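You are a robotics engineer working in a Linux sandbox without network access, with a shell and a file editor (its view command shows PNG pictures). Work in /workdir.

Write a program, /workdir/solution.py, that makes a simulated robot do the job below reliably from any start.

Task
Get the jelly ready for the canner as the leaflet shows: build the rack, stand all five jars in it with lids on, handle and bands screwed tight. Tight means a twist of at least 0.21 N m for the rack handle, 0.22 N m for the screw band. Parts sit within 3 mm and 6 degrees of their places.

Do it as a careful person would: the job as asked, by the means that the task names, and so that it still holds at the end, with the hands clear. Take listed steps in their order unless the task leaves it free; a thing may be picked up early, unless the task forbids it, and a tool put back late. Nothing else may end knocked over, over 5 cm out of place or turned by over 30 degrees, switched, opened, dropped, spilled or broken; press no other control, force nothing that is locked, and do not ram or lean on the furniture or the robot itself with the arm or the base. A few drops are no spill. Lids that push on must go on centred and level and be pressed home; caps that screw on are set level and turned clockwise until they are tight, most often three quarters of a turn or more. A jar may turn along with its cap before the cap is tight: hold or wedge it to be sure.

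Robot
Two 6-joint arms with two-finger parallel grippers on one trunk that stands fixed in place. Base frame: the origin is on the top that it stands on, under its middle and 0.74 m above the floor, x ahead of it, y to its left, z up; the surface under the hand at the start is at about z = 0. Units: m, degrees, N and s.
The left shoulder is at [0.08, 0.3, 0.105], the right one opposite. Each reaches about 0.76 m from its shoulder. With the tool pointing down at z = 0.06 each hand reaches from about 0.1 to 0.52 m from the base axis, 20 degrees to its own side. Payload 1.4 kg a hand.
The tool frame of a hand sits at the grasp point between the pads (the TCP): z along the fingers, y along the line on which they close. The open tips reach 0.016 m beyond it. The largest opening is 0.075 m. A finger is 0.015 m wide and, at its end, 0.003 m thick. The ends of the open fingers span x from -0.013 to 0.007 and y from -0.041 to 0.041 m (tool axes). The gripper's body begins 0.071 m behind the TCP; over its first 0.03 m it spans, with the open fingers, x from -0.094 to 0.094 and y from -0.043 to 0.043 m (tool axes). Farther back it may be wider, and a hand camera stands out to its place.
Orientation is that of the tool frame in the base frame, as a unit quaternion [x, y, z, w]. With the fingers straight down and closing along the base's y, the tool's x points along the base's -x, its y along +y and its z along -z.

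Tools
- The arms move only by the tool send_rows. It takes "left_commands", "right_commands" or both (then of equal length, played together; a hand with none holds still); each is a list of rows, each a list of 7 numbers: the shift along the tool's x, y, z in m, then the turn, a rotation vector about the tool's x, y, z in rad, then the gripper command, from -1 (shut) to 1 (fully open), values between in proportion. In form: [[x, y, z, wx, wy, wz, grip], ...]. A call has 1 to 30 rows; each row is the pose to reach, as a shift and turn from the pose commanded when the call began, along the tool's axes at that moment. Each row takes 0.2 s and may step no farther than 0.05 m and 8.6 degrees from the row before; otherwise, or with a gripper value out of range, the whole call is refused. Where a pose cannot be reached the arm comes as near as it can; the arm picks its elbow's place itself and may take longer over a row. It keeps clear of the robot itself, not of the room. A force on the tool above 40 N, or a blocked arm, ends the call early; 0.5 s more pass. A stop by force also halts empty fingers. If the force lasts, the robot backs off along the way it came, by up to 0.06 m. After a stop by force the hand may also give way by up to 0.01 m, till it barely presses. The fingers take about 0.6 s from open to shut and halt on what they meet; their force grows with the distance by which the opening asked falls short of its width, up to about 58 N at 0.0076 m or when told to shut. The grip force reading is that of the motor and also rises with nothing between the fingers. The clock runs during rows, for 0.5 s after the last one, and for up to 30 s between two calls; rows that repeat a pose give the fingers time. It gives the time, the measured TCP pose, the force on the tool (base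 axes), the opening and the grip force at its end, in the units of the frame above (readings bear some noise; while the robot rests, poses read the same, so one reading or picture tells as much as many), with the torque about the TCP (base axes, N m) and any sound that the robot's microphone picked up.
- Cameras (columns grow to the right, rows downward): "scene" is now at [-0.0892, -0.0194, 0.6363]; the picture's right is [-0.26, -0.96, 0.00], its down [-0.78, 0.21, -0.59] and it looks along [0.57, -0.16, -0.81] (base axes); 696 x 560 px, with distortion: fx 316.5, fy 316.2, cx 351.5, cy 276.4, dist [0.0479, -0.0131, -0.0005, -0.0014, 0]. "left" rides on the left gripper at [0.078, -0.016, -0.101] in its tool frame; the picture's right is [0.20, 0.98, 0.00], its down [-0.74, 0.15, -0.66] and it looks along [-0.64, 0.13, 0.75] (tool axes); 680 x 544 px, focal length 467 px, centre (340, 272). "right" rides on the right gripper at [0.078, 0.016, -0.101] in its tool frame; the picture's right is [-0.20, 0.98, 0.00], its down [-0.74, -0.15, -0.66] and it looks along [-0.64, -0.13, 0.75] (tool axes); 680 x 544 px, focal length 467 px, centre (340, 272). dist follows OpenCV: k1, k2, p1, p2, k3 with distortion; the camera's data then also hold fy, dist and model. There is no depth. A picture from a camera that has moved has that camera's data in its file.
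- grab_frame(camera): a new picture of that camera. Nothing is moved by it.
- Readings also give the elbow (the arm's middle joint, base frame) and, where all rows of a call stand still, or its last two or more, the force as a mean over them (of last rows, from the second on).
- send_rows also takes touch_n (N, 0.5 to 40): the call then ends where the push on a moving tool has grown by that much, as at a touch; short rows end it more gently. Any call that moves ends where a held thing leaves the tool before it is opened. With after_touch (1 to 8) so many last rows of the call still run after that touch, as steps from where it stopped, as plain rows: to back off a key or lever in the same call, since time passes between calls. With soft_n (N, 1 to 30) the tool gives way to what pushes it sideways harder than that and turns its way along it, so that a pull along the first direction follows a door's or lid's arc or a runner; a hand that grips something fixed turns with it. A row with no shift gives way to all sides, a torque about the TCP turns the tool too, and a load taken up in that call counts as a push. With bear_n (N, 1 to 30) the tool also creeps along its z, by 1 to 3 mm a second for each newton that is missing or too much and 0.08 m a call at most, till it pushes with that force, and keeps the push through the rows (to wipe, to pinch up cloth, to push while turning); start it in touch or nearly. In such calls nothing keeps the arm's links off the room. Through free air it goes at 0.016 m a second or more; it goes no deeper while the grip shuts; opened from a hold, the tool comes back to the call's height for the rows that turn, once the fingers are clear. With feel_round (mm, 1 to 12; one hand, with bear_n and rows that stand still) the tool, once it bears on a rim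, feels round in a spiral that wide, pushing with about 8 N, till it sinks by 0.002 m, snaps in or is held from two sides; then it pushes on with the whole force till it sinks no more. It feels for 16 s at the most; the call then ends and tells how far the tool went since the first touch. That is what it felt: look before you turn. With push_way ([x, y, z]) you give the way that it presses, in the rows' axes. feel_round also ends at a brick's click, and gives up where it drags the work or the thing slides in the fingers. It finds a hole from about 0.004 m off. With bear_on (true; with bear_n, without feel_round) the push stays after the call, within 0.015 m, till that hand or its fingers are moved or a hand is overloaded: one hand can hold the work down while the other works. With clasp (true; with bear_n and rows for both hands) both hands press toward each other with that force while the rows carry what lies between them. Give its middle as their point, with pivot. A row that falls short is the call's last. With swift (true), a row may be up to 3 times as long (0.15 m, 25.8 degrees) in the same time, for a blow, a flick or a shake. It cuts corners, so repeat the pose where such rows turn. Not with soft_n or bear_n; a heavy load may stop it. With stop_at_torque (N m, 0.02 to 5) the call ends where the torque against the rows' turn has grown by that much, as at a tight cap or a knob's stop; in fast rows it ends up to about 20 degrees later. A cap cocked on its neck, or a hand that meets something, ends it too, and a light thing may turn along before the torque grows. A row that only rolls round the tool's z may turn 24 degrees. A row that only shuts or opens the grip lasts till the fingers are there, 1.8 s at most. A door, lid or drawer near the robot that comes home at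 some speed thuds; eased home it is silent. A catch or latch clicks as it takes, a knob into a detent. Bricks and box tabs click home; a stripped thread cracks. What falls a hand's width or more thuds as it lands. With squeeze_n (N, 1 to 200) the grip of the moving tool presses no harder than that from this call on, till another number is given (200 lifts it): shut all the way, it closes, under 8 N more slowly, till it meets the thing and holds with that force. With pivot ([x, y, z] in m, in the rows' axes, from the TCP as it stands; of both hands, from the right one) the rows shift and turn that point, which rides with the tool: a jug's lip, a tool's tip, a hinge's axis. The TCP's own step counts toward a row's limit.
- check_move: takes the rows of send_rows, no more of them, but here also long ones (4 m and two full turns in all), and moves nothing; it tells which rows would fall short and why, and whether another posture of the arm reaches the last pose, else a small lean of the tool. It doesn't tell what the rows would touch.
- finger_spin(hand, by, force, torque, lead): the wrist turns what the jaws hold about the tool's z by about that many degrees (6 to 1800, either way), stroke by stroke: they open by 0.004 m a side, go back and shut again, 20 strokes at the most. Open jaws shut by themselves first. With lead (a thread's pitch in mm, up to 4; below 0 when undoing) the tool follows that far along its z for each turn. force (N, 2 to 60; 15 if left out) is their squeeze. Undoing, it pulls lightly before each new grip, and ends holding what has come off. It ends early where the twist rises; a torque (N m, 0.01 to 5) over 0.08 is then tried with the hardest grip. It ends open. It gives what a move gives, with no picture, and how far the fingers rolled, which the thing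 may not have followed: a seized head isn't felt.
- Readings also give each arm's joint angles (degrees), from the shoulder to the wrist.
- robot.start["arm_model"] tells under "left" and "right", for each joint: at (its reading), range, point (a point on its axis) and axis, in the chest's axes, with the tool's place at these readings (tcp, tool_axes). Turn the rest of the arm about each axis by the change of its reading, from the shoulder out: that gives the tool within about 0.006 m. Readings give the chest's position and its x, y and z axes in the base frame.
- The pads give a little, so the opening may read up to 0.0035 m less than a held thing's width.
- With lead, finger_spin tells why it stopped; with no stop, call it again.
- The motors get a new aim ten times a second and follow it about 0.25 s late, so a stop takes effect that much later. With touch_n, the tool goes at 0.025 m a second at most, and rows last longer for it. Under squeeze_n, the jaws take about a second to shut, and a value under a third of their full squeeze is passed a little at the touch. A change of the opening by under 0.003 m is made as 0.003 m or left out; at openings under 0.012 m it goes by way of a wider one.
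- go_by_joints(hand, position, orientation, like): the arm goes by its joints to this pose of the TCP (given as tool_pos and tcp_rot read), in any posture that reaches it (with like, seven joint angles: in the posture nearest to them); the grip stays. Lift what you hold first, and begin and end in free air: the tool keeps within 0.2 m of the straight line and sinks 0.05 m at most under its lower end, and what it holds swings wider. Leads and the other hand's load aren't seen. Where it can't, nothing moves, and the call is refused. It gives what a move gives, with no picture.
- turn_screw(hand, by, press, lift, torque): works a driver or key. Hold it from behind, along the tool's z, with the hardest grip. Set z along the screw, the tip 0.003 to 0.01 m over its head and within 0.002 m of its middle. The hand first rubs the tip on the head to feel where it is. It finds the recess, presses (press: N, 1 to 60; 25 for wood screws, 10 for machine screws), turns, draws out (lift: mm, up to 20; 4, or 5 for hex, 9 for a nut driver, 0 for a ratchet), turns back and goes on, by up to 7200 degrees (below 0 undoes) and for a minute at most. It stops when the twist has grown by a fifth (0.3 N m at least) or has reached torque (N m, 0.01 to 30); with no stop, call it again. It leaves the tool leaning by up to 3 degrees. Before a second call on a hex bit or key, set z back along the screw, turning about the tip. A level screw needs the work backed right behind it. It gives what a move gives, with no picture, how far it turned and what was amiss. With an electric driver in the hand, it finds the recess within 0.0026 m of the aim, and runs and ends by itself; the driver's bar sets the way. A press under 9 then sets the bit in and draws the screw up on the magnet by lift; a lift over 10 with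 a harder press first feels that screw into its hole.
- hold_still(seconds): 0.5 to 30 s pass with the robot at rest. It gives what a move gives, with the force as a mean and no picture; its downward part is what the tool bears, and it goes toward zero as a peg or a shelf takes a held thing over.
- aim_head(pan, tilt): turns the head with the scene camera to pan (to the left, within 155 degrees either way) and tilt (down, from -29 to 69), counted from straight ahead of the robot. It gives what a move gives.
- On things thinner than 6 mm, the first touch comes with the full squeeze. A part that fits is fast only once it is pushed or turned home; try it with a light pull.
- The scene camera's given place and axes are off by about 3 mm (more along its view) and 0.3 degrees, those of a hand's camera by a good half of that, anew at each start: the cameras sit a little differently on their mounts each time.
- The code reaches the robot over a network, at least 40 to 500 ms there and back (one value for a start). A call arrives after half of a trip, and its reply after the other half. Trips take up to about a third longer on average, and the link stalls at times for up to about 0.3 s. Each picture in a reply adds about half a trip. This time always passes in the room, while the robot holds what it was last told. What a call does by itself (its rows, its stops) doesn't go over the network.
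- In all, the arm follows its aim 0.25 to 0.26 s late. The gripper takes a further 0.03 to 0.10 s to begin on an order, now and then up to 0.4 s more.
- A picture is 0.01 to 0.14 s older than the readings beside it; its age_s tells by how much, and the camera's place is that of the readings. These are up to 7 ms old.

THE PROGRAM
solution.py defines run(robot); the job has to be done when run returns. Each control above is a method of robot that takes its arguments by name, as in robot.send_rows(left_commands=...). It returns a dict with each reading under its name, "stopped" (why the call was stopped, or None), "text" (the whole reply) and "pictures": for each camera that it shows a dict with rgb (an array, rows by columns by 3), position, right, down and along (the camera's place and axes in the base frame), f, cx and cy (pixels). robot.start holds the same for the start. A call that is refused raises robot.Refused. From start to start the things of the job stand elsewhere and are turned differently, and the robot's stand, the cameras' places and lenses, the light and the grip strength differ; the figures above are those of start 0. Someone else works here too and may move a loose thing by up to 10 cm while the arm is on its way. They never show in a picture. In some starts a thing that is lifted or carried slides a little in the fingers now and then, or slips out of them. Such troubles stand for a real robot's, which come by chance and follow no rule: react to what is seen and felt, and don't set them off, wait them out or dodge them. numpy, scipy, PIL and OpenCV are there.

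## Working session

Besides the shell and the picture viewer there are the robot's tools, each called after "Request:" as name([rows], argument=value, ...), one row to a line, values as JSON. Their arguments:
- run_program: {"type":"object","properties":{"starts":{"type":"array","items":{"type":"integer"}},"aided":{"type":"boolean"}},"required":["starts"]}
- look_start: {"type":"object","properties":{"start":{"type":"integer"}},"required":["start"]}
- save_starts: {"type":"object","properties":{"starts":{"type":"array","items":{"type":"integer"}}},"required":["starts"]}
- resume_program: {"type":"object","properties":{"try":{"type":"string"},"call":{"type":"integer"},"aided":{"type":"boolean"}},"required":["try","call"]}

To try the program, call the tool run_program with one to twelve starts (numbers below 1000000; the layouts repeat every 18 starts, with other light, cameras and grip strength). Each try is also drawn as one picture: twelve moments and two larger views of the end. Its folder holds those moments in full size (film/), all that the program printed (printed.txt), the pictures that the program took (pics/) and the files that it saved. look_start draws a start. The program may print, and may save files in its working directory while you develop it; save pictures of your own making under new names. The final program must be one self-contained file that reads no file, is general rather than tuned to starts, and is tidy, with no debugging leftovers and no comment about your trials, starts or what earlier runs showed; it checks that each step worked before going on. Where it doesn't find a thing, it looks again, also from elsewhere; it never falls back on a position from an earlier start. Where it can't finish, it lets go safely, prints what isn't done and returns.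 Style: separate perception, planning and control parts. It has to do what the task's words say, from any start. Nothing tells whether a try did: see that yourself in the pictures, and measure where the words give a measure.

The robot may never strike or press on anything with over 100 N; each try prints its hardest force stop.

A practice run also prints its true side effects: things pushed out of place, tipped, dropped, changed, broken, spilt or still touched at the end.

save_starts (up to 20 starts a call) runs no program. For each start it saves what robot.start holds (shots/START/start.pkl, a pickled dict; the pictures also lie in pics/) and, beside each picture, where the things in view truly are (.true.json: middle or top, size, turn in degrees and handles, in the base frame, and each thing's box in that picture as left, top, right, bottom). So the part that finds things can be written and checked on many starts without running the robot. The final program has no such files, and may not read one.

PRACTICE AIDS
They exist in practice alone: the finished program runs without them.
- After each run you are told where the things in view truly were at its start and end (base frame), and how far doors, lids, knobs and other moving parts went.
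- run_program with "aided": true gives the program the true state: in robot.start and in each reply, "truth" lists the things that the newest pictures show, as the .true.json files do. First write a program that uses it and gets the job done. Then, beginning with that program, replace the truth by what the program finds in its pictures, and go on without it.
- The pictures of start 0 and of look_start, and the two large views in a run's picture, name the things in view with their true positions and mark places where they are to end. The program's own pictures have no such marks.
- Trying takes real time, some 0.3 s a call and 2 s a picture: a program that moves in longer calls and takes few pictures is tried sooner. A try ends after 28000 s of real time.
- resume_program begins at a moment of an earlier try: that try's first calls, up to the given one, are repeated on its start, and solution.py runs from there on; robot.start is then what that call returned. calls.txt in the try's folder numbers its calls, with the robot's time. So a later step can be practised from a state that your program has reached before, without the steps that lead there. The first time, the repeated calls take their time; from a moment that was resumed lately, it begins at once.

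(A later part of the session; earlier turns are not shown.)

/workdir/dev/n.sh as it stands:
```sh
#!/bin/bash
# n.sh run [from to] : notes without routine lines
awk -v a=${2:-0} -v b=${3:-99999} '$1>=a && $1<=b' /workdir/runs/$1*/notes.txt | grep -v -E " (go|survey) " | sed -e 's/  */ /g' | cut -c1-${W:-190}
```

```bash
cd /workdir; cat dev/src/41_hand.py
```

```text
# ---------------------------------------------------------------------------
# Control: what a hand can do with a part
# ---------------------------------------------------------------------------

HARDEST_GRIP = 60
HANDLE_TWIST, BAND_TWIST = 0.3, 0.43    # N m as felt, well over what counts as tight

# How a part is offered to its place, try by try: tipped by so many degrees, nearer to the camera and aside in mm.
PLAIN_OFFERS = ((0, 0, 0), (0, 0, 0), (0, 0.8, 0), (0, -0.8, 0), (0, 0, 0.8), (0, 0, -0.8), (0, 1.5, 0), (0, -1.5, 0))
OFFERS = {LID: ((0, 0, 0), (0, 0, 1.2), (0, 0, -1.2), (0, 0, 0)),
          BAND: ((6, 0.7, 0), (0, 0, 0), (10, 1, 0), (6, 1.2, 0), (0, 0.5, 0), (6, 0.3, 0), (0, -0.5, 0), (10, 0.4, 0),
                 (6, 0.7, 0.6), (6, 0.7, -0.6), (6, -0.2, 0), (10, 1.6, 0))}


class Hand(Arm):
    def __init__(self, link, side, world):
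        super().__init__(link, side)
        self.world = world
        self.cargo, self.grip = None, None    # the part that it holds, in tool axes, and how

    @property
    def foot(self):
        return self.cargo.frame[:3, 3]

    @property
    def carried(self):
        return self.tool @ self.cargo.frame

    @property
    def ahead(self):
        """The level direction that leads away from the camera."""
        return unit(np.cross(self.tool[:3, 1], UP))

    @property
    def lean(self):
        """The angle in degrees that the hand makes with its cargo's axis."""
        return np.degrees(np.arctan2(-self.cargo.frame[0, 2], -self.cargo.frame[2, 2]))

    @property
    def mover(self):
        return Mover(self.model, self.grip.width if self.cargo else self.opening, self.cargo)

    def holds(self, grip):
        return abs(self.width + 0.001 - grip.width) < 0.0035

    # Getting about

    def go(self, tool, room=None):
        """Goes to a pose by a free route."""
        corners = self.mover.route(self.tool, tool, room or Room(self.world.columns()))
        if corners is None:
            raise Setback(f'the {self.side} arm finds no free way')
        note('go', legs=[round(100 * span(a, b)) for a, b in zip(corners, corners[1:])], to=tool)  #dev
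        for a, b in zip(corners, corners[1:]):
            self.drive(a, b, span(a, b) / (0.032 if self.cargo else 0.042))
            if np.abs(self.q - b).max() > 0.04:
                note('ASTRAY', by=np.degrees(self.q - b))  #dev
                self.reset_aim()
                self.drive(self.q, b, 2)

    def park(self):
        if travel(self.tool, parked(self.side)) > 0.08:
            self.go(parked(self.side))

    def retreat(self, far=0.035):
        """Draws the fingers back along their length, as far as the arm can."""
        for tool in (backed(self.tool, far * share) for share in (1, 0.7, 0.4)):
            if self.model.joints(tool, 0) is not None:
                return self.move(tool)

    # Taking up and setting down

    def close_on(self, part, grip, tool, squeeze):
        """Goes the last of the way and grips. Returns the part's pose in tool axes."""
        for _ in range(2):
            self.move(tool, 0.01)
            if np.linalg.norm(gap(self.tool, tool)[:3]) < 0.002:
                break
        if travel(self.tool, tool) > 0.015:
            raise Setback(f"the hand doesn't get to the {part.kind.name}")
        before = self.tool  #dev
        with suppress(Setback):
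            self.shut(squeeze)
        note('shut', width=self.width * 1e3, miss=gap(tool, before), moved=gap(before, self.tool))  #dev
        if not self.holds(grip):
            raise Setback(f'the fingers missed the {part.kind.name}')
        held = inverse(self.tool) @ part.frame
        return shifted(held, -apply(held, grip.height * UP) * (0, 1, 0))

    def seize(self, part, grip, tool):
        """Makes a part its cargo. A lid has to lie at the very tips, or they would land on the jar before it does."""
        if part.kind is LID and part.frame[2, 3] < self.world.ground(part.middle) + 0.006:
            tool = backed(tool, 0, -0.002)
        held = self.close_on(part, grip, tool, grip.squeeze)
        if part.kind is LID and (too_deep := grip.depth - held[2, 3]) > 0.0016:
            self.open(grip.width + 0.008)
            held = self.close_on(part, grip, backed(tool, too_deep / 3), grip.squeeze)
        self.cargo, self.grip, self.load = Part(part.kind, held), grip, part.kind.weight

    def take(self, part, grip, tool, backs=(APPROACH, APPROACH / 2)):
        """Comes up to a part, looking at it from these distances, and grips it."""
        self.opening = grip.opening
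        self.go(backed(tool, backs[0]))
        for count in range(5):
            before, seen = part.frame, locate(self.look(), self.world, part, 0.008 if count else 0.02)
            if seen is None:
                self.world.lose(part)
                raise Setback(f'the {part.kind.name} is not where it was')
            part.frame, part.sure, tool = seen, True, seen @ inverse(before) @ tool
            if seen[:3, 2] @ before[:3, 2] < 0.85 or part.kind is LID and seen[2, 3] < before[2, 3] - 0.006:
                raise Setback(f'the {part.kind.name} lies otherwise than it seemed to')
            if count >= len(backs) - 1 and distance(*(apply(f, grip.height * UP) for f in (before, seen))) < 0.004:
                break
            room = Room(self.world.columns(part))
            if part in self.world.loose and self.mover.crowding(backed(tool, 0, 0.004), room)[0] > 1:
                better = stance(self.model, part.kind, grip, Spot(seen, empty=False), inverse(seen) @ tool, room)[1]
                tool = tool if better is None else better
            self.go(backed(tool, backs[min(count + 1, len(backs) - 1)]))
        try:
            self.seize(part, grip, tool)
        except Setback:
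            part.misses += 1
            if part.misses % 3 == 0:
                self.world.lose(part)
            raise
        self.world.take(part)

    def lift(self):
        """Raises the cargo from where it stood or lay, and clear of the stud or the rings if that was in the rack."""
        tool = lifted(self.carried, self.tool)
        if self.world.in_rack(self.carried[:3, 3]):
            lowest = hull_points(self.cargo.kind, self.carried)[:, 2].min()
            tool = backed(self.tool, 0, max(self.cargo.kind.entry + HOVER - lowest, 0.01))
        if self.model.joints(tool, -0.02) is None:
            self.rise_to(apply(tool, self.foot)[2])
        else:
            self.move(tool, 0.008)

    def rise_to(self, height):
        self.move(self.model.tool(self.landing(self.q, self.foot, height)), 0.006)

    def see_cargo(self):
        """Looks how the cargo sits in the fingers. Returns the view with the cargo masked, or None if that's hidden."""
        view = self.look()
        if not self.holds(self.grip):
            raise Setback(f'the {self.cargo.kind.name} has slipped')
        hide_nearer(view, [part for part in self.world.racked() if part.kind is HANDLE], self.carried[:3, 3])
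        if (held := locate_in_hand(view, self.tool, self.cargo, self.grip)) is None:
            return None
        self.cargo.frame = held
        hide_part(view, Part(self.cargo.kind, self.carried))
        return view

    def over(self, frame, height):
        """The tool's pose from which the shoulder alone would lower the cargo by this height into that pose."""
        q = self.model.joints(frame @ inverse(self.cargo.frame), 0)
        if q is None:
            raise Setback(f'the place for the {self.cargo.kind.name} is out of reach')
        return self.model.tool(self.landing(q, self.foot, frame[2, 3] + height))

    def facing(self, spot, room):
        """The pose that the cargo is to take at a spot: that way round which suits the arm."""
        tool = stance(self.model, self.cargo.kind, self.grip, spot, inverse(self.cargo.frame), room)[1]
        if tool is None:
            raise Setback(f'no room to put the {self.cargo.kind.name} down')
        return tool @ self.cargo.frame

    def let_go(self):
        self.cargo, self.load = None, 0.0
        self.press(0)
        self.open(self.grip.opening)
        self.retreat()

    def set_down(self, spot):
        """Brings the cargo to a resting spot and lowers it till it stands."""
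        kind, frame = self.cargo.kind, self.facing(spot, Room(self.world.columns()))
        self.go(self.over(frame, 0.025))
        self.see_cargo()
        self.move(self.over(frame, HOVER))
        self.lower(self.foot, frame[2, 3] - 0.008)
        note('set down', at=self.carried, truth=(kind, frame))  #dev
        self.world.loose.append(Part(kind, shifted(frame, -spot.above * UP), sure=not spot.above))
        self.let_go()

    def drag(self, lid, tool, shift):
        """Sets the fingertips on a lid that lies flat, and draws it along."""
        self.opening = DRAG_OPENING
        self.go(backed(tool, APPROACH))
        self.move(backed(tool, 0, 0.012), 0.01)
        ground = self.world.ground(lid.middle + shift)
        drop = self.lower(FINGERTIP, self.world.ground(lid.middle)) - ground - 0.005
        note('on lid', tip=1e3 * apply(self.tool, FINGERTIP), force=self.force, truth=(LID, lid.frame))  #dev
        start = self.tool
        self.pass_through([shifted(start, part * (shift - max(drop, 0) * UP)) for part in np.linspace(0, 1, 16)], -3 * UP)
        lid.frame = shifted(LID.falls[int(lid.frame[2, 2] < 0)], (lid.middle + shift) * (1, 1, 0) + ground * UP)
        note('dragged', tip=1e3 * apply(self.tool, FINGERTIP), force=self.force)  #dev
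        self.move(backed(self.tool, 0, 0.02))

    def abandon(self):
        """Lowers the cargo onto whatever is below it and lets go."""
        with suppress(Setback):
            self.lower(self.foot, -0.005, touch_n=6)
        self.world.drop(Part(self.cargo.kind, self.carried))
        self.let_go()

    # Putting into the rack

    def aim_at(self, place, spin):
        """Hovers with the cargo till it and its place show in line. Returns its entry pose and the last view."""
        world, kind = self.world, self.cargo.kind
        rise, hover = pose(place=(kind.entry - kind.seat) * UP), HOVER + 0.012 * (kind is BAND)
        entry = world.rack @ world.seat(kind, place) @ rise @ spin
        for count in range(5):
            tool = self.over(entry, hover)
            if travel(self.tool, tool) > 0.03:
                self.go(tool)
            else:
                self.move(tool)
            if (view := self.see_cargo()) is None or (seat := locate_seat(view, world, kind, place)) is None:
                hover += 0.005
                continue
            entry = levelled(seat @ rise) @ spin
            miss = gap(self.model.tool(self.landing(self.q, self.foot, entry[2, 3])) @ self.cargo.frame, entry)
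            note('aim', miss=miss)  #dev
            if count > 2 or np.linalg.norm(miss[:3]) < 0.0025 and np.linalg.norm(miss[3:]) < 0.03:
                return entry, view
        if view is not None:
            world.refuse(kind, place)
        raise Setback(f"the {kind.name} or its place doesn't show")

    def feel_down(self, entry, depth):
        """Lowers the cargo through its entry pose, by that depth at most. Returns how far it has gone in."""
        self.trim(self.foot, entry[:3, 3], self.cargo.kind.slack)
        sunk = entry[2, 3] - self.lower(self.foot, entry[2, 3] - depth)
        note('lowered', sunk=1e3 * sunk, off=1e3 * (self.carried - entry)[:2, 3], truth=(self.cargo.kind, entry))  #dev
        return sunk

    def slide_in(self, entry):
        """Lowers the cargo onto the stud or into its ring. Returns whether it went all the way."""
        depth = self.cargo.kind.entry - self.cargo.kind.seat
        if self.feel_down(entry, 0.01) < 0.005:
            return False
        self.move(shifted(entry, -depth * UP) @ inverse(self.cargo.frame), 0.006)
        self.press(3)
        note('slid', above=1e3 * (self.carried[2, 3] - entry[2, 3] + depth))  #dev
        if self.carried[2, 3] < entry[2, 3] - depth + 0.0035:
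            return True
        self.move(backed(entry @ inverse(self.cargo.frame), 0, 0.005), 0.006)
        return False

    def lay_on(self, entry):
        """Lowers the lid onto the jar's rim. Returns whether it lies there.

        If a fingertip beside it lands on the rim first, it falls the last bit and is then pinched into line."""
        if (sunk := self.feel_down(entry, 0.006)) < -0.0042:
            return False
        if sunk < 0.001:
            self.rise_to(self.carried[2, 3] + 0.0012)
            self.open(self.grip.width + 0.004)
            self.open(self.grip.opening)
            self.lower(self.foot, entry[2, 3] - 0.003)
            self.shut(self.grip.squeeze)
            note('pinched', w=1e3 * self.width, z=1e3 * (self.carried - entry)[2, 3], truth=(LID, entry))  #dev
        return True

    def start_on(self, entry):
        """Sets the handle on the stud and gives it a first turn. Returns whether it stands on the thread."""
        for _ in range(3):
            self.feel_down(entry, 0.009)
            if (better := self.better_entry(entry)) is None:
                self.turn(entry, -FIRST_TURN, push=-5 * UP)
                self.press(1)
                return self.better_entry(entry) is None
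            entry = better
            self.rise_to(self.carried[2, 3] + 0.012)
            self.move(self.over(entry, HOVER))
        return False

    def better_entry(self, entry):
        """The pose to try next if the handle has landed beside the middle of the stud, else None."""
        if (view := self.see_cargo()) is None or (rack := locate_rack(view, self.world)) is None:
            return None if distance(self.carried[:3, 3], entry[:3, 3]) < 0.00135 else entry
        stud, foot = apply(rack, STUD_TOP * UP), self.carried[:3, 3]
        sunk_in, on_top = (view.on_level(view.project(foot), stud[2] - depth) for depth in (0.0023, 0))
        note('on stud', foot=(foot - stud) * 1e3, sunk_in=(sunk_in - stud) * 1e3, truth=(HANDLE, entry))  #dev
        return None if distance(sunk_in, stud) < 0.0013 else pose(entry[:3, :3], stud + foot - on_top)

    def tilt_on(self, entry):
        """Lowers the band over its lid, near side first if it is tipped. Returns whether it has sunk onto the thread."""
        tipped_over = np.hypot(*entry[:2, 2]) > 0.05
        if self.feel_down(entry, 0.005) > (-0.0015 if tipped_over else 0.0015):
            level = shifted(levelled(self.carried, entry[2, 3] - 0.0085), 0.0005 * tipped_over * self.ahead)
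            self.pass_through([blend(self.tool, level @ inverse(self.cargo.frame), k / 6) for k in range(1, 7)])
        self.press(3)
        self.see_cargo()
        note('tilted on', foot=1e3 * (self.carried - entry)[:3, 3], truth=(BAND, entry))  #dev
        return self.carried[2, 3] < entry[2, 3] - 0.0037

    def jar_follows(self, place):
        """Raises the band a little. If its jar comes along, it stands that back and returns True."""
        low = self.carried[2, 3]
        self.rise_to(low + 0.016)
        if (view := self.see_cargo()) is None or not hangs_on(view, self.world, self.carried, place):
            return False
        self.lower(self.foot, low - 0.003)
        return True

    def offer(self, place, spin):
        """One try at getting the cargo into its place. Returns whether it is in; if not, it hovers over it again."""
        kind = self.cargo.kind
        entry, view = self.aim_at(place, spin)
        if (beneath := {HANDLE: DIVIDER, BAND: LID}.get(kind)) and shows_amiss(view, self.world, beneath, place):
            self.rise_to(self.carried[2, 3] + 0.008)
            if (view := self.see_cargo()) is not None and shows_amiss(view, self.world, beneath, place):
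                self.world.unseat(beneath, place)
                raise Setback(f"the {beneath.name} doesn't sit well")
        if {HANDLE: self.start_on, LID: self.lay_on, BAND: self.tilt_on}.get(kind, self.slide_in)(entry):
            return True
        if kind is BAND:
            return self.jar_follows(place)
        self.rise_to(self.carried[2, 3] + 0.012)
        return False

    def put_in(self, place, room):
        """Brings the cargo to its place in the rack and lets go once it sits there."""
        world, kind = self.world, self.cargo.kind
        seat = world.rack @ world.seat(kind, place)
        frame = self.facing(Spot(seat, place), room)
        across = unit((frame @ inverse(self.cargo.frame))[:3, 1] * (1, 1, 0))
        for tilt, nearer, aside in OFFERS.get(kind, PLAIN_OFFERS):
            shift = (aside * across - nearer * np.cross(across, UP)) / 1000
            offered = pose(rot(-np.radians(tilt) * across) @ frame[:3, :3], frame[:3, 3] + shift)
            if self.offer(place, inverse(seat) @ offered):
                return self.leave_in(place)
            if not kind.seat_leans[0] - 5 < self.lean < kind.seat_leans[1] + 5:
                raise Setback(f'the {kind.name} has swivelled in the fingers')
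        world.refuse(kind, place)
        raise Setback(f"the {kind.name} doesn't go into its place")

    def leave_in(self, place):
        self.world.put(self.cargo.kind, place)
        self.let_go()

    # Screwing

    def sight(self, part, place):
        """Looks where a part in the rack stands now. Returns whether it shows."""
        if (seen := locate_racked(self.look(), self.world, part.kind.shape, part.frame, place)) is not None:
            part.frame = pose(part.frame[:3, :3], seen[:3, 3])
        return seen is not None

    def stroke(self, part, hold, halts, push):
        """Grips a part in the rack and turns it clockwise, halting at these angles to feel the twist.

        Lets go and returns True as soon as that has been high twice; else it turns back for the next stroke."""
        grip, made, high = part.kind.grips[0], 0, 0
        self.close_on(part, grip, part.frame @ hold, HARDEST_GRIP)
        start = self.tool
        for angle in halts:
            self.turn(part.frame, made - angle, turned(start, part.frame, -made), -push * UP)
            made, high = angle, (high + 1) * (self.twist_about(part.frame) > HANDLE_TWIST)
            note('stroke', deg=np.degrees(made), z=part.frame[2, 3] * 1e3, twist=self.twist_about(part.frame), force=self.force, truth=(part.kind, part.frame), truth2=('plate', part.frame))  #dev
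            if high == 2:
                break
        self.press(0)
        self.open(grip.width + TURNING_PLAY)
        if high < 2:
            self.turn(part.frame, made, backed(turned(part.frame @ hold, part.frame, -made), 0.008))
        return high == 2

    def wring(self, holder):
        """Turns the band of a jar whose glass the other hand holds, by one stroke. Returns whether both feel it tight."""
        start, jar = self.tool, self.carried
        idle = np.array([hand.twist_about(jar) for hand in (self, holder)])
        with suppress(Setback):
            for angle in np.linspace(0, TWIST, 9)[1:]:
                self.pass_through([turned(start, jar, -angle)], 0 * UP)
                felt = np.abs([hand.twist_about(jar) for hand in (self, holder)] - idle)
                note('wring', deg=np.degrees(angle), felt=felt, idle=idle, force=np.r_[self.force, holder.force], w=1e3 * np.array([self.width, holder.width]), truth=(BAND, jar), truth2=(JAR, jar))  #dev
                if felt.mean() > BAND_TWIST and felt.min() > BAND_TWIST / 2 or felt[0] > 2 * BAND_TWIST:
                    return True
        return False

    def grip_afresh(self, holder, jar, hold):
        """Lets the other hand bear the jar, turns back, and takes its band again with this pose in its frame."""
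        self.press(0)
        self.load = 0.0
        self.open(self.grip.width + TURNING_PLAY)
        self.move(backed(jar.frame @ hold, 0.006))
        jar.frame = locate_carried(self.look(), holder, jar)
        self.seize(jar, self.grip, jar.frame @ hold)
```

```bash
cd /workdir; W=165 dev/n.sh 048_start157 | awk '/injected/{f=1} f' | grep -v "survey\|rims\| rack fit\| plate n" | head -75
```

```text
 1006 #502 p107 SETBACK injected drop aim_at:3263 < offer:2681 < put_in:2703 < install:2945 < attempt:3139
 1066 #525 p116 fallen lid spot=[520.1 8.0 3.0] (522,10,1.2 t178) fit=0.80 share=0.94 over=False T[lid -1,+0 z0 y-46 t180]
 1080 #526 p116 HOP lid right grip0 lean30 from (249,247,19.0 t0) to 0 (294,-172,68.0 t0) cost 3.0 q[ 71 56 -44 -42 1 1]
 1094 #529 p117 locate lid fit=0.67 (248,251,21.0 t1) moved=(-0.8 3.9 2.0|0.7 0.0 0.0) T[lid -1,+2 z17 y-90 t0]
 1096 #531 p118 locate lid fit=0.67 (247,251,21.1 t1) moved=(-0.5 -0.0 0.1|0.7 0.2 0.0) T[lid -1,+2 z17 y-90 t0]
 1100 #533 p118 shut width=42.90 miss=(0.2 -0.9 1.6|-0.0 -0.2 -0.0) moved=(1.1 2.9 -0.1|0.4 -0.1 -0.1)
 1112 #537 p119 in hand lid fit=0.61 moved=(0.0 -0.0 -0.5|-0.5 -0.2 0.3)
 1112 #537 p119 racked fit=0.58 moved=(2.2 0.9 1.0|0.1 0.1 0.0)
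 1112 #537 p119 aim miss=(1.8 2.1 -0.0|-0.7 -0.4 0.2)
 1114 #539 p120 in hand lid fit=0.73 moved=(0.1 -0.0 -0.1|-0.0 -0.1 0.0)
 1114 #539 p120 racked fit=0.60 moved=(0.1 0.2 1.2|0.2 0.1 -0.0)
 1114 #539 p120 aim miss=(0.6 0.9 -0.0|-0.5 0.1 0.1)
 1119 #542 p120 trim n=3 miss=[0.14 0.08]
 1122 #543 p120 lowered sunk=3.91 off=[1.05 -0.37] T[lid +0,+3 z65 y-127 t0]
 1125 #547 p121 racked fit=0.72 moved=(1.1 0.7 0.1|0.1 -0.3 0.0)
 1125 #547 p121 SEATED lid place=0 off=(-1.3 0.1 0.1|0.1 0.3 0.0) T[lid +0,+2 z66 y-127 t0] T[jel -1,+2 z6 y-18 t0]
 1125 #548 p122 HOP lid right grip0 lean40 from (324,247,19.0 t0) to 1 (369,-196,68.0 t0) cost 5.5 q[ 65 52 -33 -60 3 4]
 1133 #551 p123 locate lid fit=0.82 (323,251,20.8 t1) moved=(-1.3 4.2 1.8|0.6 0.1 -0.0) T[lid -1,+2 z17 y-90 t0]
 1135 #553 p124 locate lid fit=0.81 (323,251,21.1 t0) moved=(0.9 -0.8 0.3|0.4 0.2 -0.0) T[lid -1,+2 z17 y-90 t0]
 1142 #556 p124 shut width=42.40 miss=(-0.9 -2.2 -0.8|-0.2 0.1 -0.0) moved=(1.6 1.5 0.1|0.1 -0.1 -0.1)
 1152 #560 p125 in hand lid fit=0.74 moved=(0.3 0.1 -0.0|-0.3 -0.5 0.2)
 1152 #560 p125 racked fit=0.60 moved=(0.4 0.7 0.9|0.0 -0.0 0.0)
 1152 #560 p125 aim miss=(1.4 0.8 -0.0|-0.3 -0.4 0.1)
 1163 #567 p125 trim n=7 miss=[-0.06 -0.39]
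 1166 #568 p125 lowered sunk=-4.13 off=[0.63 1.94] T[lid -0,+2 z72 y-76 t1]
 1175 #573 p125 pinched w=42.90 z=-5.54 T[lid -0,+3 z66 y-74 t0]
 1179 #577 p126 racked fit=0.76 moved=(0.3 0.9 -0.5|0.3 -0.1 -0.0)
 1179 #577 p126 SEATED lid place=1 off=(-0.7 -0.5 -0.5|-0.2 0.3 -0.0) T[lid -0,+3 z66 y-75 t0] T[jel -1,+3 z6 y134 t0]
 1179 #578 p127 DRAG left (514,11,13.7 t150) shift=[-42.6 -55.5 0.0] T[lid -1,+0 z0 y-46 t180]
 1203 #584 p127 on lid tip=[519.1 4.9 7.4] force=[-7.4 4.4 1.8] T[lid -1,+0 z0 y-46 t180]
 1207 #585 p127 dragged tip=[485.1 -49.0 6.8] force=[4.5 -1.8 3.7]
 1220 #590 p128 TURN OVER right (479,-46,2.0 t180) T[lid +14,+10 z0 y-45 t180]
 1230 #594 p129 locate lid fit=0.75 (491,-39,3.8 t179) moved=(11.2 6.7 1.8|0.5 -1.4 0.0) T[lid +2,+3 z0 y-45 t180]
 1232 #595 p129 ASTRAY by=[0.1 -0.8 6.1 -0.0 0.1 0.1]
 1235 #598 p130 locate lid fit=0.71 (491,-40,3.6 t178) moved=(0.3 -0.7 -0.1|0.8 -1.4 0.0) T[lid +2,+4 z0 y-45 t180]
 1243 #601 p130 shut width=0.00 miss=(-8.7 -5.4 2.3|-1.2 1.9 0.0) moved=(10.2 6.7 3.3|1.7 -2.6 0.1)
 1243 #601 p130 SETBACK the fingers missed the lid close_on:2456 < seize:2464 < take:2490 < turn_over:3101 < rescue:3088 < install:2930 < attempt:3139
 1264 #610 p133 TURN OVER right (491,-40,3.6 t180) T[lid +12,+12 z0 y-49 t180]
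 1298 #613 p134 locate lid fit=0.74 (504,-30,0.3 t179) moved=(12.7 10.0 -3.3|-0.9 -0.3 0.0) T[lid -1,+2 z0 y-49 t180]
 1300 #615 p135 locate lid fit=0.72 (503,-30,-0.4 t180) moved=(-0.0 -0.0 -0.7|-0.2 -0.2 0.0) T[lid -0,+2 z0 y-49 t180]
 1309 #618 p135 stopped stopped in row 1 (right hand): the held thing left the tool; the commanded pose is now the measured one force=[0.80 0.80 0.00] torque=[0.01 0
 1310 #620 p135 shut width=0.00 miss=(0.6 2.2 6.8|0.4 -0.6 -0.0) moved=(1.9 -4.2 4.6|-1.3 -1.3 -0.1)
 1310 #620 p135 SETBACK the fingers missed the lid close_on:2456 < seize:2464 < take:2490 < turn_over:3101 < rescue:3088 < install:2930 < attempt:3139
 1333 #628 p138 DRAG right (493,-31,13.6 t165) shift=[-49.6 -6.5 0.0] T[lid +5,+4 z0 y-49 t180]
 1370 #632 p138 on lid tip=[497.2 -30.2 5.1] force=[-5.6 -3.8 1.7] T[lid +5,+4 z0 y-49 t180]
 1374 #633 p138 dragged tip=[463.1 -34.6 1.8] force=[5.3 2.1 1.7]
 1385 #637 p139 TURN OVER right (454,-37,2.0 t180) T[lid +52,+11 z0 y-49 t180]
 1395 #640 p140 locate lid fit=0.12 (464,-28,2.9 t180) moved=(10.6 8.6 0.9|0.0 -0.1 -0.0) T[lid +42,+2 z0 y-49 t180]
 1395 #640 p140 SETBACK the lid is not where it was take:2478 < turn_over:3101 < rescue:3088 < install:2930 < attempt:3139
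 1447 #650 p143 HOP lid right grip0 lean20 from (499,-31,11.0 t0) to 2 (417,-133,68.0 t0) cost 3.9 q[ 32 50 -33 -35 7 21]
 1457 #653 p144 locate lid fit=0.68 (508,-28,0.2 t180) moved=(8.6 3.0 -10.8|-0.0 -179.8 0.1) T[lid -2,+2 z0 y-49 t180]
 1457 #653 p144 SETBACK the lid lies otherwise than it seemed to take:2481 < install:2937 < attempt:3139
 1477 #661 p147 TURN OVER right (508,-28,0.2 t180) T[lid -2,+2 z0 y-49 t180]
 1510 #664 p148 locate lid fit=0.72 (507,-27,-0.6 t179) moved=(-1.2 0.7 -0.8|-0.5 -0.4 -0.0) T[lid -1,+1 z0 y-49 t180]
 1512 #666 p149 locate lid fit=0.71 (507,-27,-0.3 t180) moved=(-0.1 0.4 0.3|-0.0 -0.2 -0.0) T[lid -1,+1 z0 y-49 t180]
 1520 #669 p149 stopped stopped in row 1 (right hand): the held thing left the tool; the commanded pose is now the measured one force=[-0.50 0.00 -0.40] torque=[0.01
 1522 #671 p149 shut width=0.00 miss=(-2.5 0.2 5.8|-0.2 0.1 0.1) moved=(4.1 1.1 4.6|0.3 -1.5 0.3)
 1522 #671 p149 SETBACK the fingers missed the lid close_on:2456 < seize:2464 < take:2490 < turn_over:3101 < rescue:3088 < install:2930 < attempt:3139
 1544 #679 p152 DRAG left (494,-23,12.1 t150) shift=[-49.6 -6.5 0.0] T[lid +7,+10 z0 y-49 t180]
 1592 #685 p152 on lid tip=[499.9 -27.6 7.4] force=[-0.30 -0.90 1.80] T[lid +7,+10 z0 y-49 t180]
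 1595 #686 p152 dragged tip=[461.9 -36.1 7.2] force=[3.8 -2.6 2.8]
 1607 #690 p153 TURN OVER right (457,-33,2.0 t180) T[lid +22,+9 z0 y-49 t180]
 1617 #693 p154 locate lid fit=0.75 (476,-26,4.1 t179) moved=(18.8 6.8 2.1|-0.1 -1.4 -0.0) T[lid +3,+2 z0 y-49 t180]
 1619 #695 p155 locate lid fit=0.70 (476,-26,4.1 t179) moved=(0.3 0.3 -0.0|0.0 -1.3 -0.0) T[lid +3,+2 z0 y-49 t180]
 1627 #698 p155 shut width=0.00 miss=(-1.3 1.0 1.8|-0.0 0.0 0.1) moved=(1.8 0.7 4.0|0.4 -0.8 0.2)
 1627 #698 p155 SETBACK the fingers missed the lid close_on:2456 < seize:2464 < take:2490 < turn_over:3101 < rescue:3088 < install:2930 < attempt:3139
 1648 #707 p158 HOP band right grip0 lean-0 from (249,-344,8.0 t0) to 4 (298,-91,62.0 t0) cost 0.3 q[-12 -3 41 -38 0 -2]
 1678 #709 p159 locate band fit=0.82 (248,-340,9.5 t1) moved=(-1.1 4.2 1.5|-0.2 -0.5 0.0) T[ban -1,+3 z8 y-90 t0]
 1680 #711 p160 locate band fit=0.81 (248,-340,9.4 t1) moved=(-0.1 -0.4 -0.0|-0.2 -0.6 -0.0) T[ban -1,+3 z8 y-90 t0]
 1685 #714 p160 shut width=48.30 miss=(0.9 0.1 0.2|-0.2 -0.2 -0.1) moved=(0.4 -0.6 0.8|0.2 -0.2 -0.2)
 1695 #718 p161 in hand band fit=0.80 moved=(0.7 0.2 0.7|0.6 -1.2 0.0)
 1695 #718 p161 racked fit=0.62 moved=(-1.6 -0.9 -0.1|-0.0 0.2 -0.0)
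 1695 #718 p161 lid fit=0.77 moved=(0.5 0.3 -0.1|-0.7 -0.1 -0.0) T[lid -1,+1 z66 y125 t0] T[jel -1,+1 z6 y86 t0]
 1695 #718 p161 aim miss=(-0.9 0.4 -0.0|-1.8 0.5 0.2)
 1697 #720 p162 in hand band fit=0.80 moved=(0.1 0.0 -0.1|-0.0 0.1 -0.0)
```

```bash
cd /workdir; cat dev/src/40_arm.py
```

```text
# ---------------------------------------------------------------------------
# Control: one arm
# ---------------------------------------------------------------------------

FRICTION = np.radians([0.3, 0.75, 0.5, 0.45, 0.52, 0.48])    # how far a moving joint trails its aim
FLEX = np.radians([0, 0.03, 0.02, 0.45, 0.4, 0])              # bend beyond the motor, per N m
BACKLASH = np.radians([0.18, 0.06, 0.04, 0.03, 0.1, 0.04])
STAND_TILT = np.array([0, -0.016, 0])
STIFFNESS = np.array([80, 80, 80, 40, 10, 10.0])             # N m a radian
MOST_LAG = 0.22    # a joint that ends farther from its aim has been held back


def eased(rows):
    """Shares of a way, one for each row, that slow down toward its end."""
    return np.sin(np.linspace(0, 0.45 * np.pi, int(1.4 * rows) + 3)[1:]) / np.sin(0.45 * np.pi)


class ArmModel:
    """What lies between an arm's readings and where its hand and camera truly are."""

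    # The unknowns: offsets of the joints, the camera's seat, the links' flex, and the shift and tilt of the whole arm.
    SPREAD = np.r_[np.repeat([0.01, 0.04, 0.0004, 0.003], 3), 0.6, 1.5, 0.3, 0.6, np.full(3, 0.003), 0.005, 0.005]

    def __init__(self, side, mount, home, values=None):
        """At the joint readings `home`, those of the start, the tool is about where it is read to be."""
        self.side, self.home = side, home
        self.values = np.zeros(len(self.SPREAD)) if values is None else values
        self.offset = self.values[:6]
        self.mount = mount @ nudge(self.values[6:12])
        self.flex = FLEX * (1 + np.r_[0, self.values[12:16], 0])
        tilt = pose(rot(np.r_[self.values[19:21], 0] + STAND_TILT))
        astray = forward(side, self.true_joints(home, 0), tilt) - forward(side, home)
        self.stand = shifted(tilt, self.values[16:19] - astray[:3, 3])

    def links(self, q):
        return link_frames(self.side, q, self.stand)

    def tool(self, q):
        return forward(self.side, q, self.stand)

    def true_joints(self, read, ways, torques=None):
        torques = gravity_torques(read) if torques is None else torques
        return read + self.offset + self.flex * torques - BACKLASH * ways

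    def read_joints(self, true, ways=0):
        read = true - self.offset
        return read - self.flex * gravity_torques(read) + BACKLASH * ways

    def joints(self, tool, margin=0.02):
        """Joints for a true tool pose if the arm can get there, else None."""
        q = solve_joints(self.side, inverse(self.stand) @ tool)
        if q is None:
            return None
        read = q - self.offset
        return q if np.all((read > JOINT_LOW + margin) & (read < JOINT_HIGH - margin)) else None


class Setback(Exception):
    """A step has not gone as planned."""


class Link:
    """The line to the robot. It passes each reply on to both arms."""

    def __init__(self, robot):
        self.robot, self.arms = robot, []

    def call(self, name, **arguments):
        """Uses one of the robot's controls and returns the reply."""
        try:
            reply = getattr(self.robot, name)(**arguments)
        except self.robot.Refused as refusal:
            raise Setback(f'refused: {refusal}') from refusal
        for arm in self.arms:
            arm.take_reading(reply)
        return reply

    def picture(self, camera):
        return self.robot.grab_frame(camera=camera)['pictures'][camera]


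class Arm:
    """Moves one arm in true coordinates, leading each soft joint by what it trails."""

    def __init__(self, link, side):
        self.link, self.side = link, side
        self.opening, self.load = FULL_OPENING, 0.0
        self.wood = None    # how the table's colour looks to its camera
        self.ways, self.bias, self.friction = np.zeros(6), np.zeros(6), FRICTION.copy()
        self.take_reading(link.robot.start)
        self.aim = self.read.copy()
        self.model = ArmModel(side, camera_mount(side), self.read)
        link.arms.append(self)

    def take_reading(self, reply):
        side = self.side
        angles = np.array(reply[side + '_joint angles'], float)[[0, 1, 3, 4, 5, 6]] - (0, 0, 90, 90, 90, 0)
        q = np.radians(angles) * ((-1, 1, 1, 1, -1, -1) if side == 'left' else 1)
        told = pose(Rotation.from_quat(reply[side + '_tcp_rot']).as_matrix(), reply[side + '_tool_pos'])
        weights = np.array([10, 10, 10, 1, 1, 1.0])
        system = np.vstack([jacobian(side, q) * weights[:, None], np.eye(6)])
        self.read = q + np.linalg.lstsq(system, np.r_[gap(forward(side, q), told) * weights, np.zeros(6)],
                                        rcond=None)[0]
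        self.width = reply[side + '_gripper_width']
        self.force = np.array(reply[side + '_wrist_force'])
        self.torque = np.array(reply[side + '_torque'])

    @property
    def q(self):
        return self.model.true_joints(self.read, self.ways)

    @property
    def tool(self):
        return self.model.tool(self.q)

    def send(self, aims, **options):
        """Plays a list of joint aims."""
        tools, grip = [forward(self.side, self.aim)], float(np.clip(2 * self.opening / FULL_OPENING - 1, -1, 1))
        for aim in aims:
            start, end = tools[-1], forward(self.side, np.clip(aim, JOINT_LOW, JOINT_HIGH))
            step = gap(start, end)
            parts = int(max(np.linalg.norm(step[:3]) / 0.049, np.linalg.norm(step[3:]) / 0.147)) + 1
            tools += [blend(start, end, (k + 1) / parts) for k in range(parts)]
        for k in range(0, len(tools) - 1, 30):
            steps = [inverse(tools[k]) @ tool for tool in tools[k + 1:k + 31]]
            rows = [[*step[:3, 3].tolist(), *rotvec(step[:3, :3]).tolist(), grip] for step in steps]
            reply = self.link.call('send_rows', **{self.side + '_commands': rows}, **options)
            if stopped := reply.get('stopped'):
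                note('stopped', stopped, force=self.force, torque=self.torque, at=self.tool)  #dev
                for arm in self.link.arms:
                    arm.reset_aim()
                raise Setback(f'the {self.side} arm was stopped: {stopped}')
        self.aim = np.clip(aims[-1], JOINT_LOW, JOINT_HIGH)
        astray = np.abs(self.aim - self.read).max()
        if astray > 0.1: note('LAG', by=np.degrees(self.aim - self.read))  #dev
        if astray > MOST_LAG or 'hand out of reach' in reply['text']:
            self.reset_aim()
        if astray > MOST_LAG:
            raise Setback(f'the {self.side} arm has fallen short of its aim')

    def reset_aim(self):
        """Commands the present pose, or one near it, since a stopped call leaves the commanded one unknown."""
        present = np.clip(self.read + self.bias, JOINT_LOW, JOINT_HIGH)
        for share in (0, 0.03, 0.08, 0):
            self.aim = present + share * (self.model.home - present)
            tool = forward(self.side, self.aim)
            with suppress(Setback):
                self.link.call('go_by_joints', hand=self.side, position=tool[:3, 3].tolist(),
                               orientation=Rotation.from_matrix(tool[:3, :3]).as_quat().tolist())
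                return

    def follow(self, path, push=None):
        """Runs through true joint positions, one a row, pressing with the force `push`."""
        last, ways, aims = self.q, self.ways.copy(), []
        moved = np.zeros(6)
        for q in path:
            moving = np.abs(q - last) > 0.002
            moved = np.where(moving & (np.sign(q - last) != ways), 0, moved) + np.abs(q - last) * moving
            ways = np.where(moving, np.sign(q - last), ways)
            last = np.where(moving, q, last)
            aims.append(self.model.read_joints(q, ways) + self.sag(q, push) + self.friction * ways * (moved > 0))
        self.send(aims)
        self.ways = ways
        if push is None:
            surplus = (self.aim - self.read - self.sag(last) - self.friction * ways) * (moved > 0.03)
            self.bias += 0.25 * np.clip(surplus, -0.006, 0.006)
            self.friction += 0.1 * np.clip(surplus, -0.006, 0.006) * ways

    def sag(self, q, push=None):
        """How far the aim has to lie beyond q to bear the load and to press."""
        force = self.load * UP + (0 if push is None else push)
        return self.bias + jacobian(self.side, q)[:3].T @ force / STIFFNESS

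    def pass_through(self, tools, push=None):
        """Runs through true tool poses, one a row."""
        path = [self.model.joints(tool, -0.03) for tool in tools]
        if any(q is None for q in path):
            raise Setback(f"a pose is out of the {self.side} arm's reach")
        self.follow(path, push)

    def move(self, tool, step=0.02):
        """Goes straight to a true tool pose, easing into it."""
        start = self.tool
        way = gap(start, tool)
        rows = max(np.linalg.norm(way[:3]) / step, np.linalg.norm(way[3:]) / 0.14)
        self.pass_through([blend(start, tool, part) for part in eased(rows)])

    def drive(self, start, end, rows):
        """Runs straight from one joint position to another in about so many rows, easing into it."""
        self.follow(start + np.outer(eased(rows), end - start))

    def turn(self, frame, angle, start=None, push=None):
        """Turns the tool about the axis of a frame, from where it is or from the pose given."""
        start = self.tool if start is None else start
        angles = np.linspace(0, angle, int(abs(angle) / 0.13) + 2)[1:]
        self.pass_through([turned(start, frame, part) for part in angles], push)

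    def press(self, force):
        """Presses down with this force where it is; with none, it takes the strain off what it touches."""
        self.follow([self.q] * 2, push=-force * UP)

    def open(self, width):
        self.opening = width
        self.send([self.aim])

    def shut(self, squeeze):
        self.opening = 0.0
        self.send([self.aim], squeeze_n=squeeze)

    def landing(self, q, point, height):
        """These joints with the shoulder alone turned till a point of the tool is at that height."""
        q = q.copy()
        for _ in range(3):
            at = apply(self.model.tool(q), point)
            q[1] += (at[2] - height) / max(shoulder_lever(self.side, q, at), 0.08)
        return q

    def trim(self, point, goal, slack):
        """Makes small moves of the wrist till the shoulder alone would lower a point of the tool onto the goal.

        Friction lets a joint stop anywhere near its aim, but always in the same place if it comes from one side."""
        lead = np.zeros(6)
        for attempt in range(9):
            q = self.landing(self.q, point, goal[2])
            landed, tolerance = apply(self.model.tool(q), point), slack + 0.00005 * attempt
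            miss = (goal - landed)[:2]
            if np.linalg.norm(miss) < tolerance:
                break
            axes, points = joint_lines(self.model.links(q))
            levers = np.cross(axes, landed - points)[:, :2]
            for joints in ([5], [3, 5], [4, 5], [3, 4]):
                change = np.linalg.lstsq(levers[joints].T, miss, rcond=None)[0]
                if np.linalg.norm(levers[joints].T @ change - miss) < 0.7 * tolerance and np.abs(change).max() < 0.035:
                    break
            wanted, end = self.read[joints] + change, self.read + self.sag(self.q)
            end[joints] += change + 0.8 * self.friction[joints] + lead[joints]
            back = end.copy()
            back[joints] -= np.radians(2.2)
            self.send([back, back, (back + end) / 2, end])
            self.ways[joints] = 1
            lead[joints] += (wanted - self.read[joints]) / (attempt + 1.5)
        note('trim', n=attempt, miss=miss * 1e3)  #dev

    def lower(self, point, height, **options):
        """Slowly lowers a point of the tool toward a height, by the shoulder alone. Returns how low it has got.

        The joints are so soft that a centimetre too far presses with a few newtons only."""
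        q = self.q
        end = self.read + self.sag(q) + self.landing(q, point, height) - q + self.friction * (0, 1, 0, 0, 0, 0)
        rows = int(abs(apply(self.tool, point)[2] - height) / 0.002) + 2
        self.send(np.linspace(self.aim, end, rows)[1:], **options)
        self.ways[1] = 1
        return apply(self.tool, point)[2]

    def twist_about(self, frame):
        """The torque on the hand about a frame's axis."""
        return (self.torque + np.cross(self.tool[:3, 3] - frame[:3, 3], self.force)) @ frame[:3, 2]

    def look(self):
        view = View(self.link.picture(self.side), self.tool @ self.model.mount)
        hide_hand(view, self.tool, self.width)
        if self.wood is not None:
            view.wood = self.wood
        return view
```

```bash
cd /workdir; for s in 146 151 154 157; do echo == $s; W=150 dev/n.sh 048_start$s | awk '/injected/{f=1} f' | grep -A7 "TURN OVER" | grep "TURN OVER\|shut\|stopped\|SETBACK" | cut -c1-140 | head -24; done
```

```text
== 146
== 151
== 154
 1130 #626 p140 TURN OVER right (455,-293,2.0 t180) T[lid +45,+5 z0 y-30 t180]
 1137 #628 p141 SETBACK the lid is not where it was take:2478 < turn_over:3101 < rescue:3088 < install:2930 < attempt:3139
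 1192 #637 p145 SETBACK the lid lies otherwise than it seemed to take:2481 < install:2937 < attempt:3139
 1207 #643 p148 TURN OVER right (497,-287,3.6 t180) T[lid +3,-1 z0 y-30 t180]
 1242 #651 p150 shut width=42.30 miss=(-0.3 0.4 2.1|0.2 -0.1 -0.0) moved=(0.0 0.1 -0.3|-0.1 0.0 0.0)
 1244 #652 p150 stopped stopped in row 4 (right hand): the held thing left the tool; the commanded pose is now the measured one force=[-4.5 
 1245 #654 p150 SETBACK the right arm was stopped: stopped in row 4 (right hand): the held thing left the tool; the commanded pose is now th
 1336 #681 p160 TURN OVER right (452,-293,2.0 t180) T[lid +9,+2 z0 y-27 t180]
 1353 #690 p163 shut width=42.80 miss=(-0.7 -0.5 1.1|-0.0 -0.1 -0.0) moved=(1.1 -0.1 -0.0|0.0 -0.0 -0.0)
== 157
 1220 #590 p128 TURN OVER right (479,-46,2.0 t180) T[lid +14,+10 z0 y-45 t180]
 1243 #601 p130 shut width=0.00 miss=(-8.7 -5.4 2.3|-1.2 1.9 0.0) moved=(10.2 6.7 3.3|1.7 -2.6 0.1)
 1243 #601 p130 SETBACK the fingers missed the lid close_on:2456 < seize:2464 < take:2490 < turn_over:3101 < rescue:3088 < install:2930 < at
 1264 #610 p133 TURN OVER right (491,-40,3.6 t180) T[lid +12,+12 z0 y-49 t180]
 1309 #618 p135 stopped stopped in row 1 (right hand): the held thing left the tool; the commanded pose is now the measured one force=[0.80 
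 1310 #620 p135 shut width=0.00 miss=(0.6 2.2 6.8|0.4 -0.6 -0.0) moved=(1.9 -4.2 4.6|-1.3 -1.3 -0.1)
 1310 #620 p135 SETBACK the fingers missed the lid close_on:2456 < seize:2464 < take:2490 < turn_over:3101 < rescue:3088 < install:2930 < at
 1385 #637 p139 TURN OVER right (454,-37,2.0 t180) T[lid +52,+11 z0 y-49 t180]
 1395 #640 p140 SETBACK the lid is not where it was take:2478 < turn_over:3101 < rescue:3088 < install:2930 < attempt:3139
 1457 #653 p144 SETBACK the lid lies otherwise than it seemed to take:2481 < install:2937 < attempt:3139
 1477 #661 p147 TURN OVER right (508,-28,0.2 t180) T[lid -2,+2 z0 y-49 t180]
 1520 #669 p149 stopped stopped in row 1 (right hand): the held thing left the tool; the commanded pose is now the measured one force=[-0.50
 1522 #671 p149 shut width=0.00 miss=(-2.5 0.2 5.8|-0.2 0.1 0.1) moved=(4.1 1.1 4.6|0.3 -1.5 0.3)
 1522 #671 p149 SETBACK the fingers missed the lid close_on:2456 < seize:2464 < take:2490 < turn_over:3101 < rescue:3088 < install:2930 < at
 1607 #690 p153 TURN OVER right (457,-33,2.0 t180) T[lid +22,+9 z0 y-49 t180]
 1627 #698 p155 shut width=0.00 miss=(-1.3 1.0 1.8|-0.0 0.0 0.1) moved=(1.8 0.7 4.0|0.4 -0.8 0.2)
 1627 #698 p155 SETBACK the fingers missed the lid close_on:2456 < seize:2464 < take:2490 < turn_over:3101 < rescue:3088 < install:2930 < at
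 2573 #1244 p249 TURN OVER right (476,-26,4.1 t180) T[lid +7,+4 z0 y-56 t180]
 2590 #1252 p251 shut width=42.60 miss=(3.0 0.9 6.9|0.7 -0.8 -0.2) moved=(-0.5 -2.4 -0.7|-1.0 -0.3 0.2)
 2593 #1253 p251 stopped stopped in row 3 (right hand): the held thing left the tool; the commanded pose is now the measured one force=[-3.6
 2595 #1255 p251 SETBACK the right arm was stopped: stopped in row 3 (right hand): the held thing left the tool; the commanded pose is now t
 2668 #1279 p260 TURN OVER right (485,-22,2.0 t177) T[lid -1,+1 z0 y-48 t180]
 2697 #1289 p262 shut width=42.60 miss=(0.5 -1.3 7.1|0.2 -0.1 -0.2) moved=(-1.2 0.5 -0.5|0.0 0.3 0.0)
 2699 #1290 p262 stopped stopped in row 4 (right hand): the held thing left the tool; the commanded pose is now the measured one force=[0.60
```

```bash
cd /workdir; W=175 dev/n.sh 048_start150 | grep -B7 "doesn't get to the band\|missed the band" | cut -c1-175 | head -60
```

```text
 2319 #1243 p240 HOP band right grip0 lean-20 from (127,-368,0.0 t0) to 3 (335,-165,62.0 t0) cost 13.1 q[-12 -10 56 -29 10 -30]
 2330 #1246 p241 locate band fit=0.86 (126,-369,1.7 t1) moved=(-1.2 -0.6 1.7|0.2 0.7 0.0) T[ban +285,+188 z57 y-42 t0]
 2332 #1248 p242 locate band fit=0.79 (126,-369,2.2 t1) moved=(0.8 -0.3 0.5|-0.4 -0.6 -0.0) T[ban +285,+188 z57 y-42 t0]
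 2333 #1249 p242 SHORT right hand out of reach, approached as far as the arm can: row 1 (row 1: the arm would meet the robot's body; short by 0.005 m and 0.0 degrees) 
 2333 #1249 p242 LAG by=[-1.7 2.4 5.2 -7.6 1.3 -1.6]
 2336 #1251 p242 SHORT right hand out of reach, approached as far as the arm can: row 2 (row 2: the arm would meet the robot's body; short by 0.003 m and 0.0 degrees) 
 2341 #1253 p242 shut width=0.00 miss=(3.8 3.6 12.7|-0.0 -0.1 -0.0) moved=(-0.4 0.2 0.2|0.0 0.1 0.1)
 2341 #1253 p242 SETBACK the fingers missed the band close_on:2456 < seize:2464 < take:2490 < install:2937 < attempt:3139
--
 2382 #1263 p246 locate band fit=0.73 (126,-372,2.2 t1) moved=(-0.7 -2.4 0.0|-0.2 0.6 0.0) T[ban +285,+191 z57 y-42 t0]
 2384 #1264 p246 SHORT right hand out of reach, approached as far as the arm can: row 2 (row 2: the arm would meet the robot's body; short by 0.004 m and 0.0 degrees) 
 2384 #1266 p247 locate band fit=0.77 (126,-371,1.9 t0) moved=(0.2 0.8 -0.2|0.1 0.2 -0.0) T[ban +285,+190 z57 y-42 t0]
 2386 #1267 p247 SHORT right hand out of reach, approached as far as the arm can: row 1 (row 1: the arm would meet the robot's body; short by 0.004 m and 0.0 degrees) 
 2386 #1267 p247 LAG by=[-1.7 2.2 7.5 -9.5 1.1 -1.7]
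 2388 #1269 p247 SHORT right hand out of reach, approached as far as the arm can: row 1 (row 1: the arm would meet the robot's body; short by 0.004 m and 0.0 degrees) 
 2388 #1269 p247 LAG by=[-1.6 2.2 6.7 -8.6 1.1 -1.6]
 2389 #1270 p247 SETBACK the hand doesn't get to the band close_on:2450 < seize:2464 < take:2490 < install:2937 < attempt:3139
--
 2431 #1280 p251 locate band fit=0.72 (125,-371,2.2 t0) moved=(-0.3 -0.6 0.2|-0.2 0.4 -0.0) T[ban +285,+190 z57 y-42 t0]
 2433 #1281 p251 SHORT right hand out of reach, approached as far as the arm can: row 3 (row 3: the arm would meet the robot's body; short by 0.007 m and 0.0 degrees) 
 2434 #1283 p252 locate band fit=0.78 (125,-371,2.1 t0) moved=(-0.2 -0.0 -0.1|-0.1 0.2 -0.0) T[ban +286,+190 z57 y-42 t0]
 2435 #1284 p252 SHORT right hand out of reach, approached as far as the arm can: row 1 (row 1: the arm would meet the robot's body; short by 0.004 m and 0.0 degrees) 
 2435 #1284 p252 LAG by=[-1.9 2.5 7.0 -9.0 1.0 -2.0]
 2437 #1286 p252 SHORT right hand out of reach, approached as far as the arm can: row 2 (row 2: the arm would meet the robot's body; short by 0.01 m and 1.0 degrees) 
 2437 #1286 p252 LAG by=[-1.6 2.0 6.2 -7.9 1.0 -1.8]
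 2438 #1287 p252 SETBACK the hand doesn't get to the band close_on:2450 < seize:2464 < take:2490 < install:2937 < attempt:3139
--
 2551 #1320 p263 ASTRAY by=[0.7 0.0 -4.2 4.5 -0.8 0.7]
 2553 #1322 p263 SHORT right hand out of reach, approached as far as the arm can: row 1 (row 1: the arm would meet the robot's body; short by 0.007 m and 1.0 degrees) 
 2554 #1324 p264 locate band fit=0.73 (126,-371,2.3 t0) moved=(0.1 0.4 0.3|0.1 0.5 -0.0) T[ban +285,+190 z57 y-42 t0]
 2555 #1325 p264 SHORT right hand out of reach, approached as far as the arm can: row 1 (row 1: the arm would meet the robot's body; short by 0.008 m and 1.0 degrees) 
 2555 #1325 p264 LAG by=[-1.9 2.5 10.1 -12.4 1.5 -1.9]
 2557 #1327 p264 SHORT right hand out of reach, approached as far as the arm can: row 1 (row 1: the arm would meet the robot's body; short by 0.008 m and 1.0 degrees) 
 2557 #1327 p264 LAG by=[-1.9 2.4 10.0 -12.3 1.5 -1.8]
 2558 #1328 p264 SETBACK the hand doesn't get to the band close_on:2450 < seize:2464 < take:2490 < install:2937 < attempt:3139
--
 2604 #1339 p268 ASTRAY by=[1.2 -0.2 -7.5 7.6 0.1 1.7]
 2606 #1341 p268 SHORT right hand out of reach, approached as far as the arm can: row 2 (row 2: the arm would meet the robot's body; short by 0.004 m and 0.0 degrees) 
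 2607 #1343 p269 locate band fit=0.75 (125,-372,2.2 t1) moved=(-0.3 -0.4 0.3|-0.1 0.5 0.0) T[ban +286,+191 z57 y-42 t0]
 2608 #1344 p269 SHORT right hand out of reach, approached as far as the arm can: row 1 (row 1: the arm would meet the robot's body; short by 0.009 m and 0.0 degrees) 
 2608 #1344 p269 LAG by=[-1.9 2.4 9.8 -12.1 0.2 -2.4]
 2610 #1346 p269 SHORT right hand out of reach, approached as far as the arm can: row 1 (row 1: the arm would meet the robot's body; short by 0.009 m and 0.0 degrees) 
 2610 #1346 p269 LAG by=[-2.0 2.3 9.7 -12.0 0.2 -2.3]
 2612 #1347 p269 SETBACK the hand doesn't get to the band close_on:2450 < seize:2464 < take:2490 < install:2937 < attempt:3139
```

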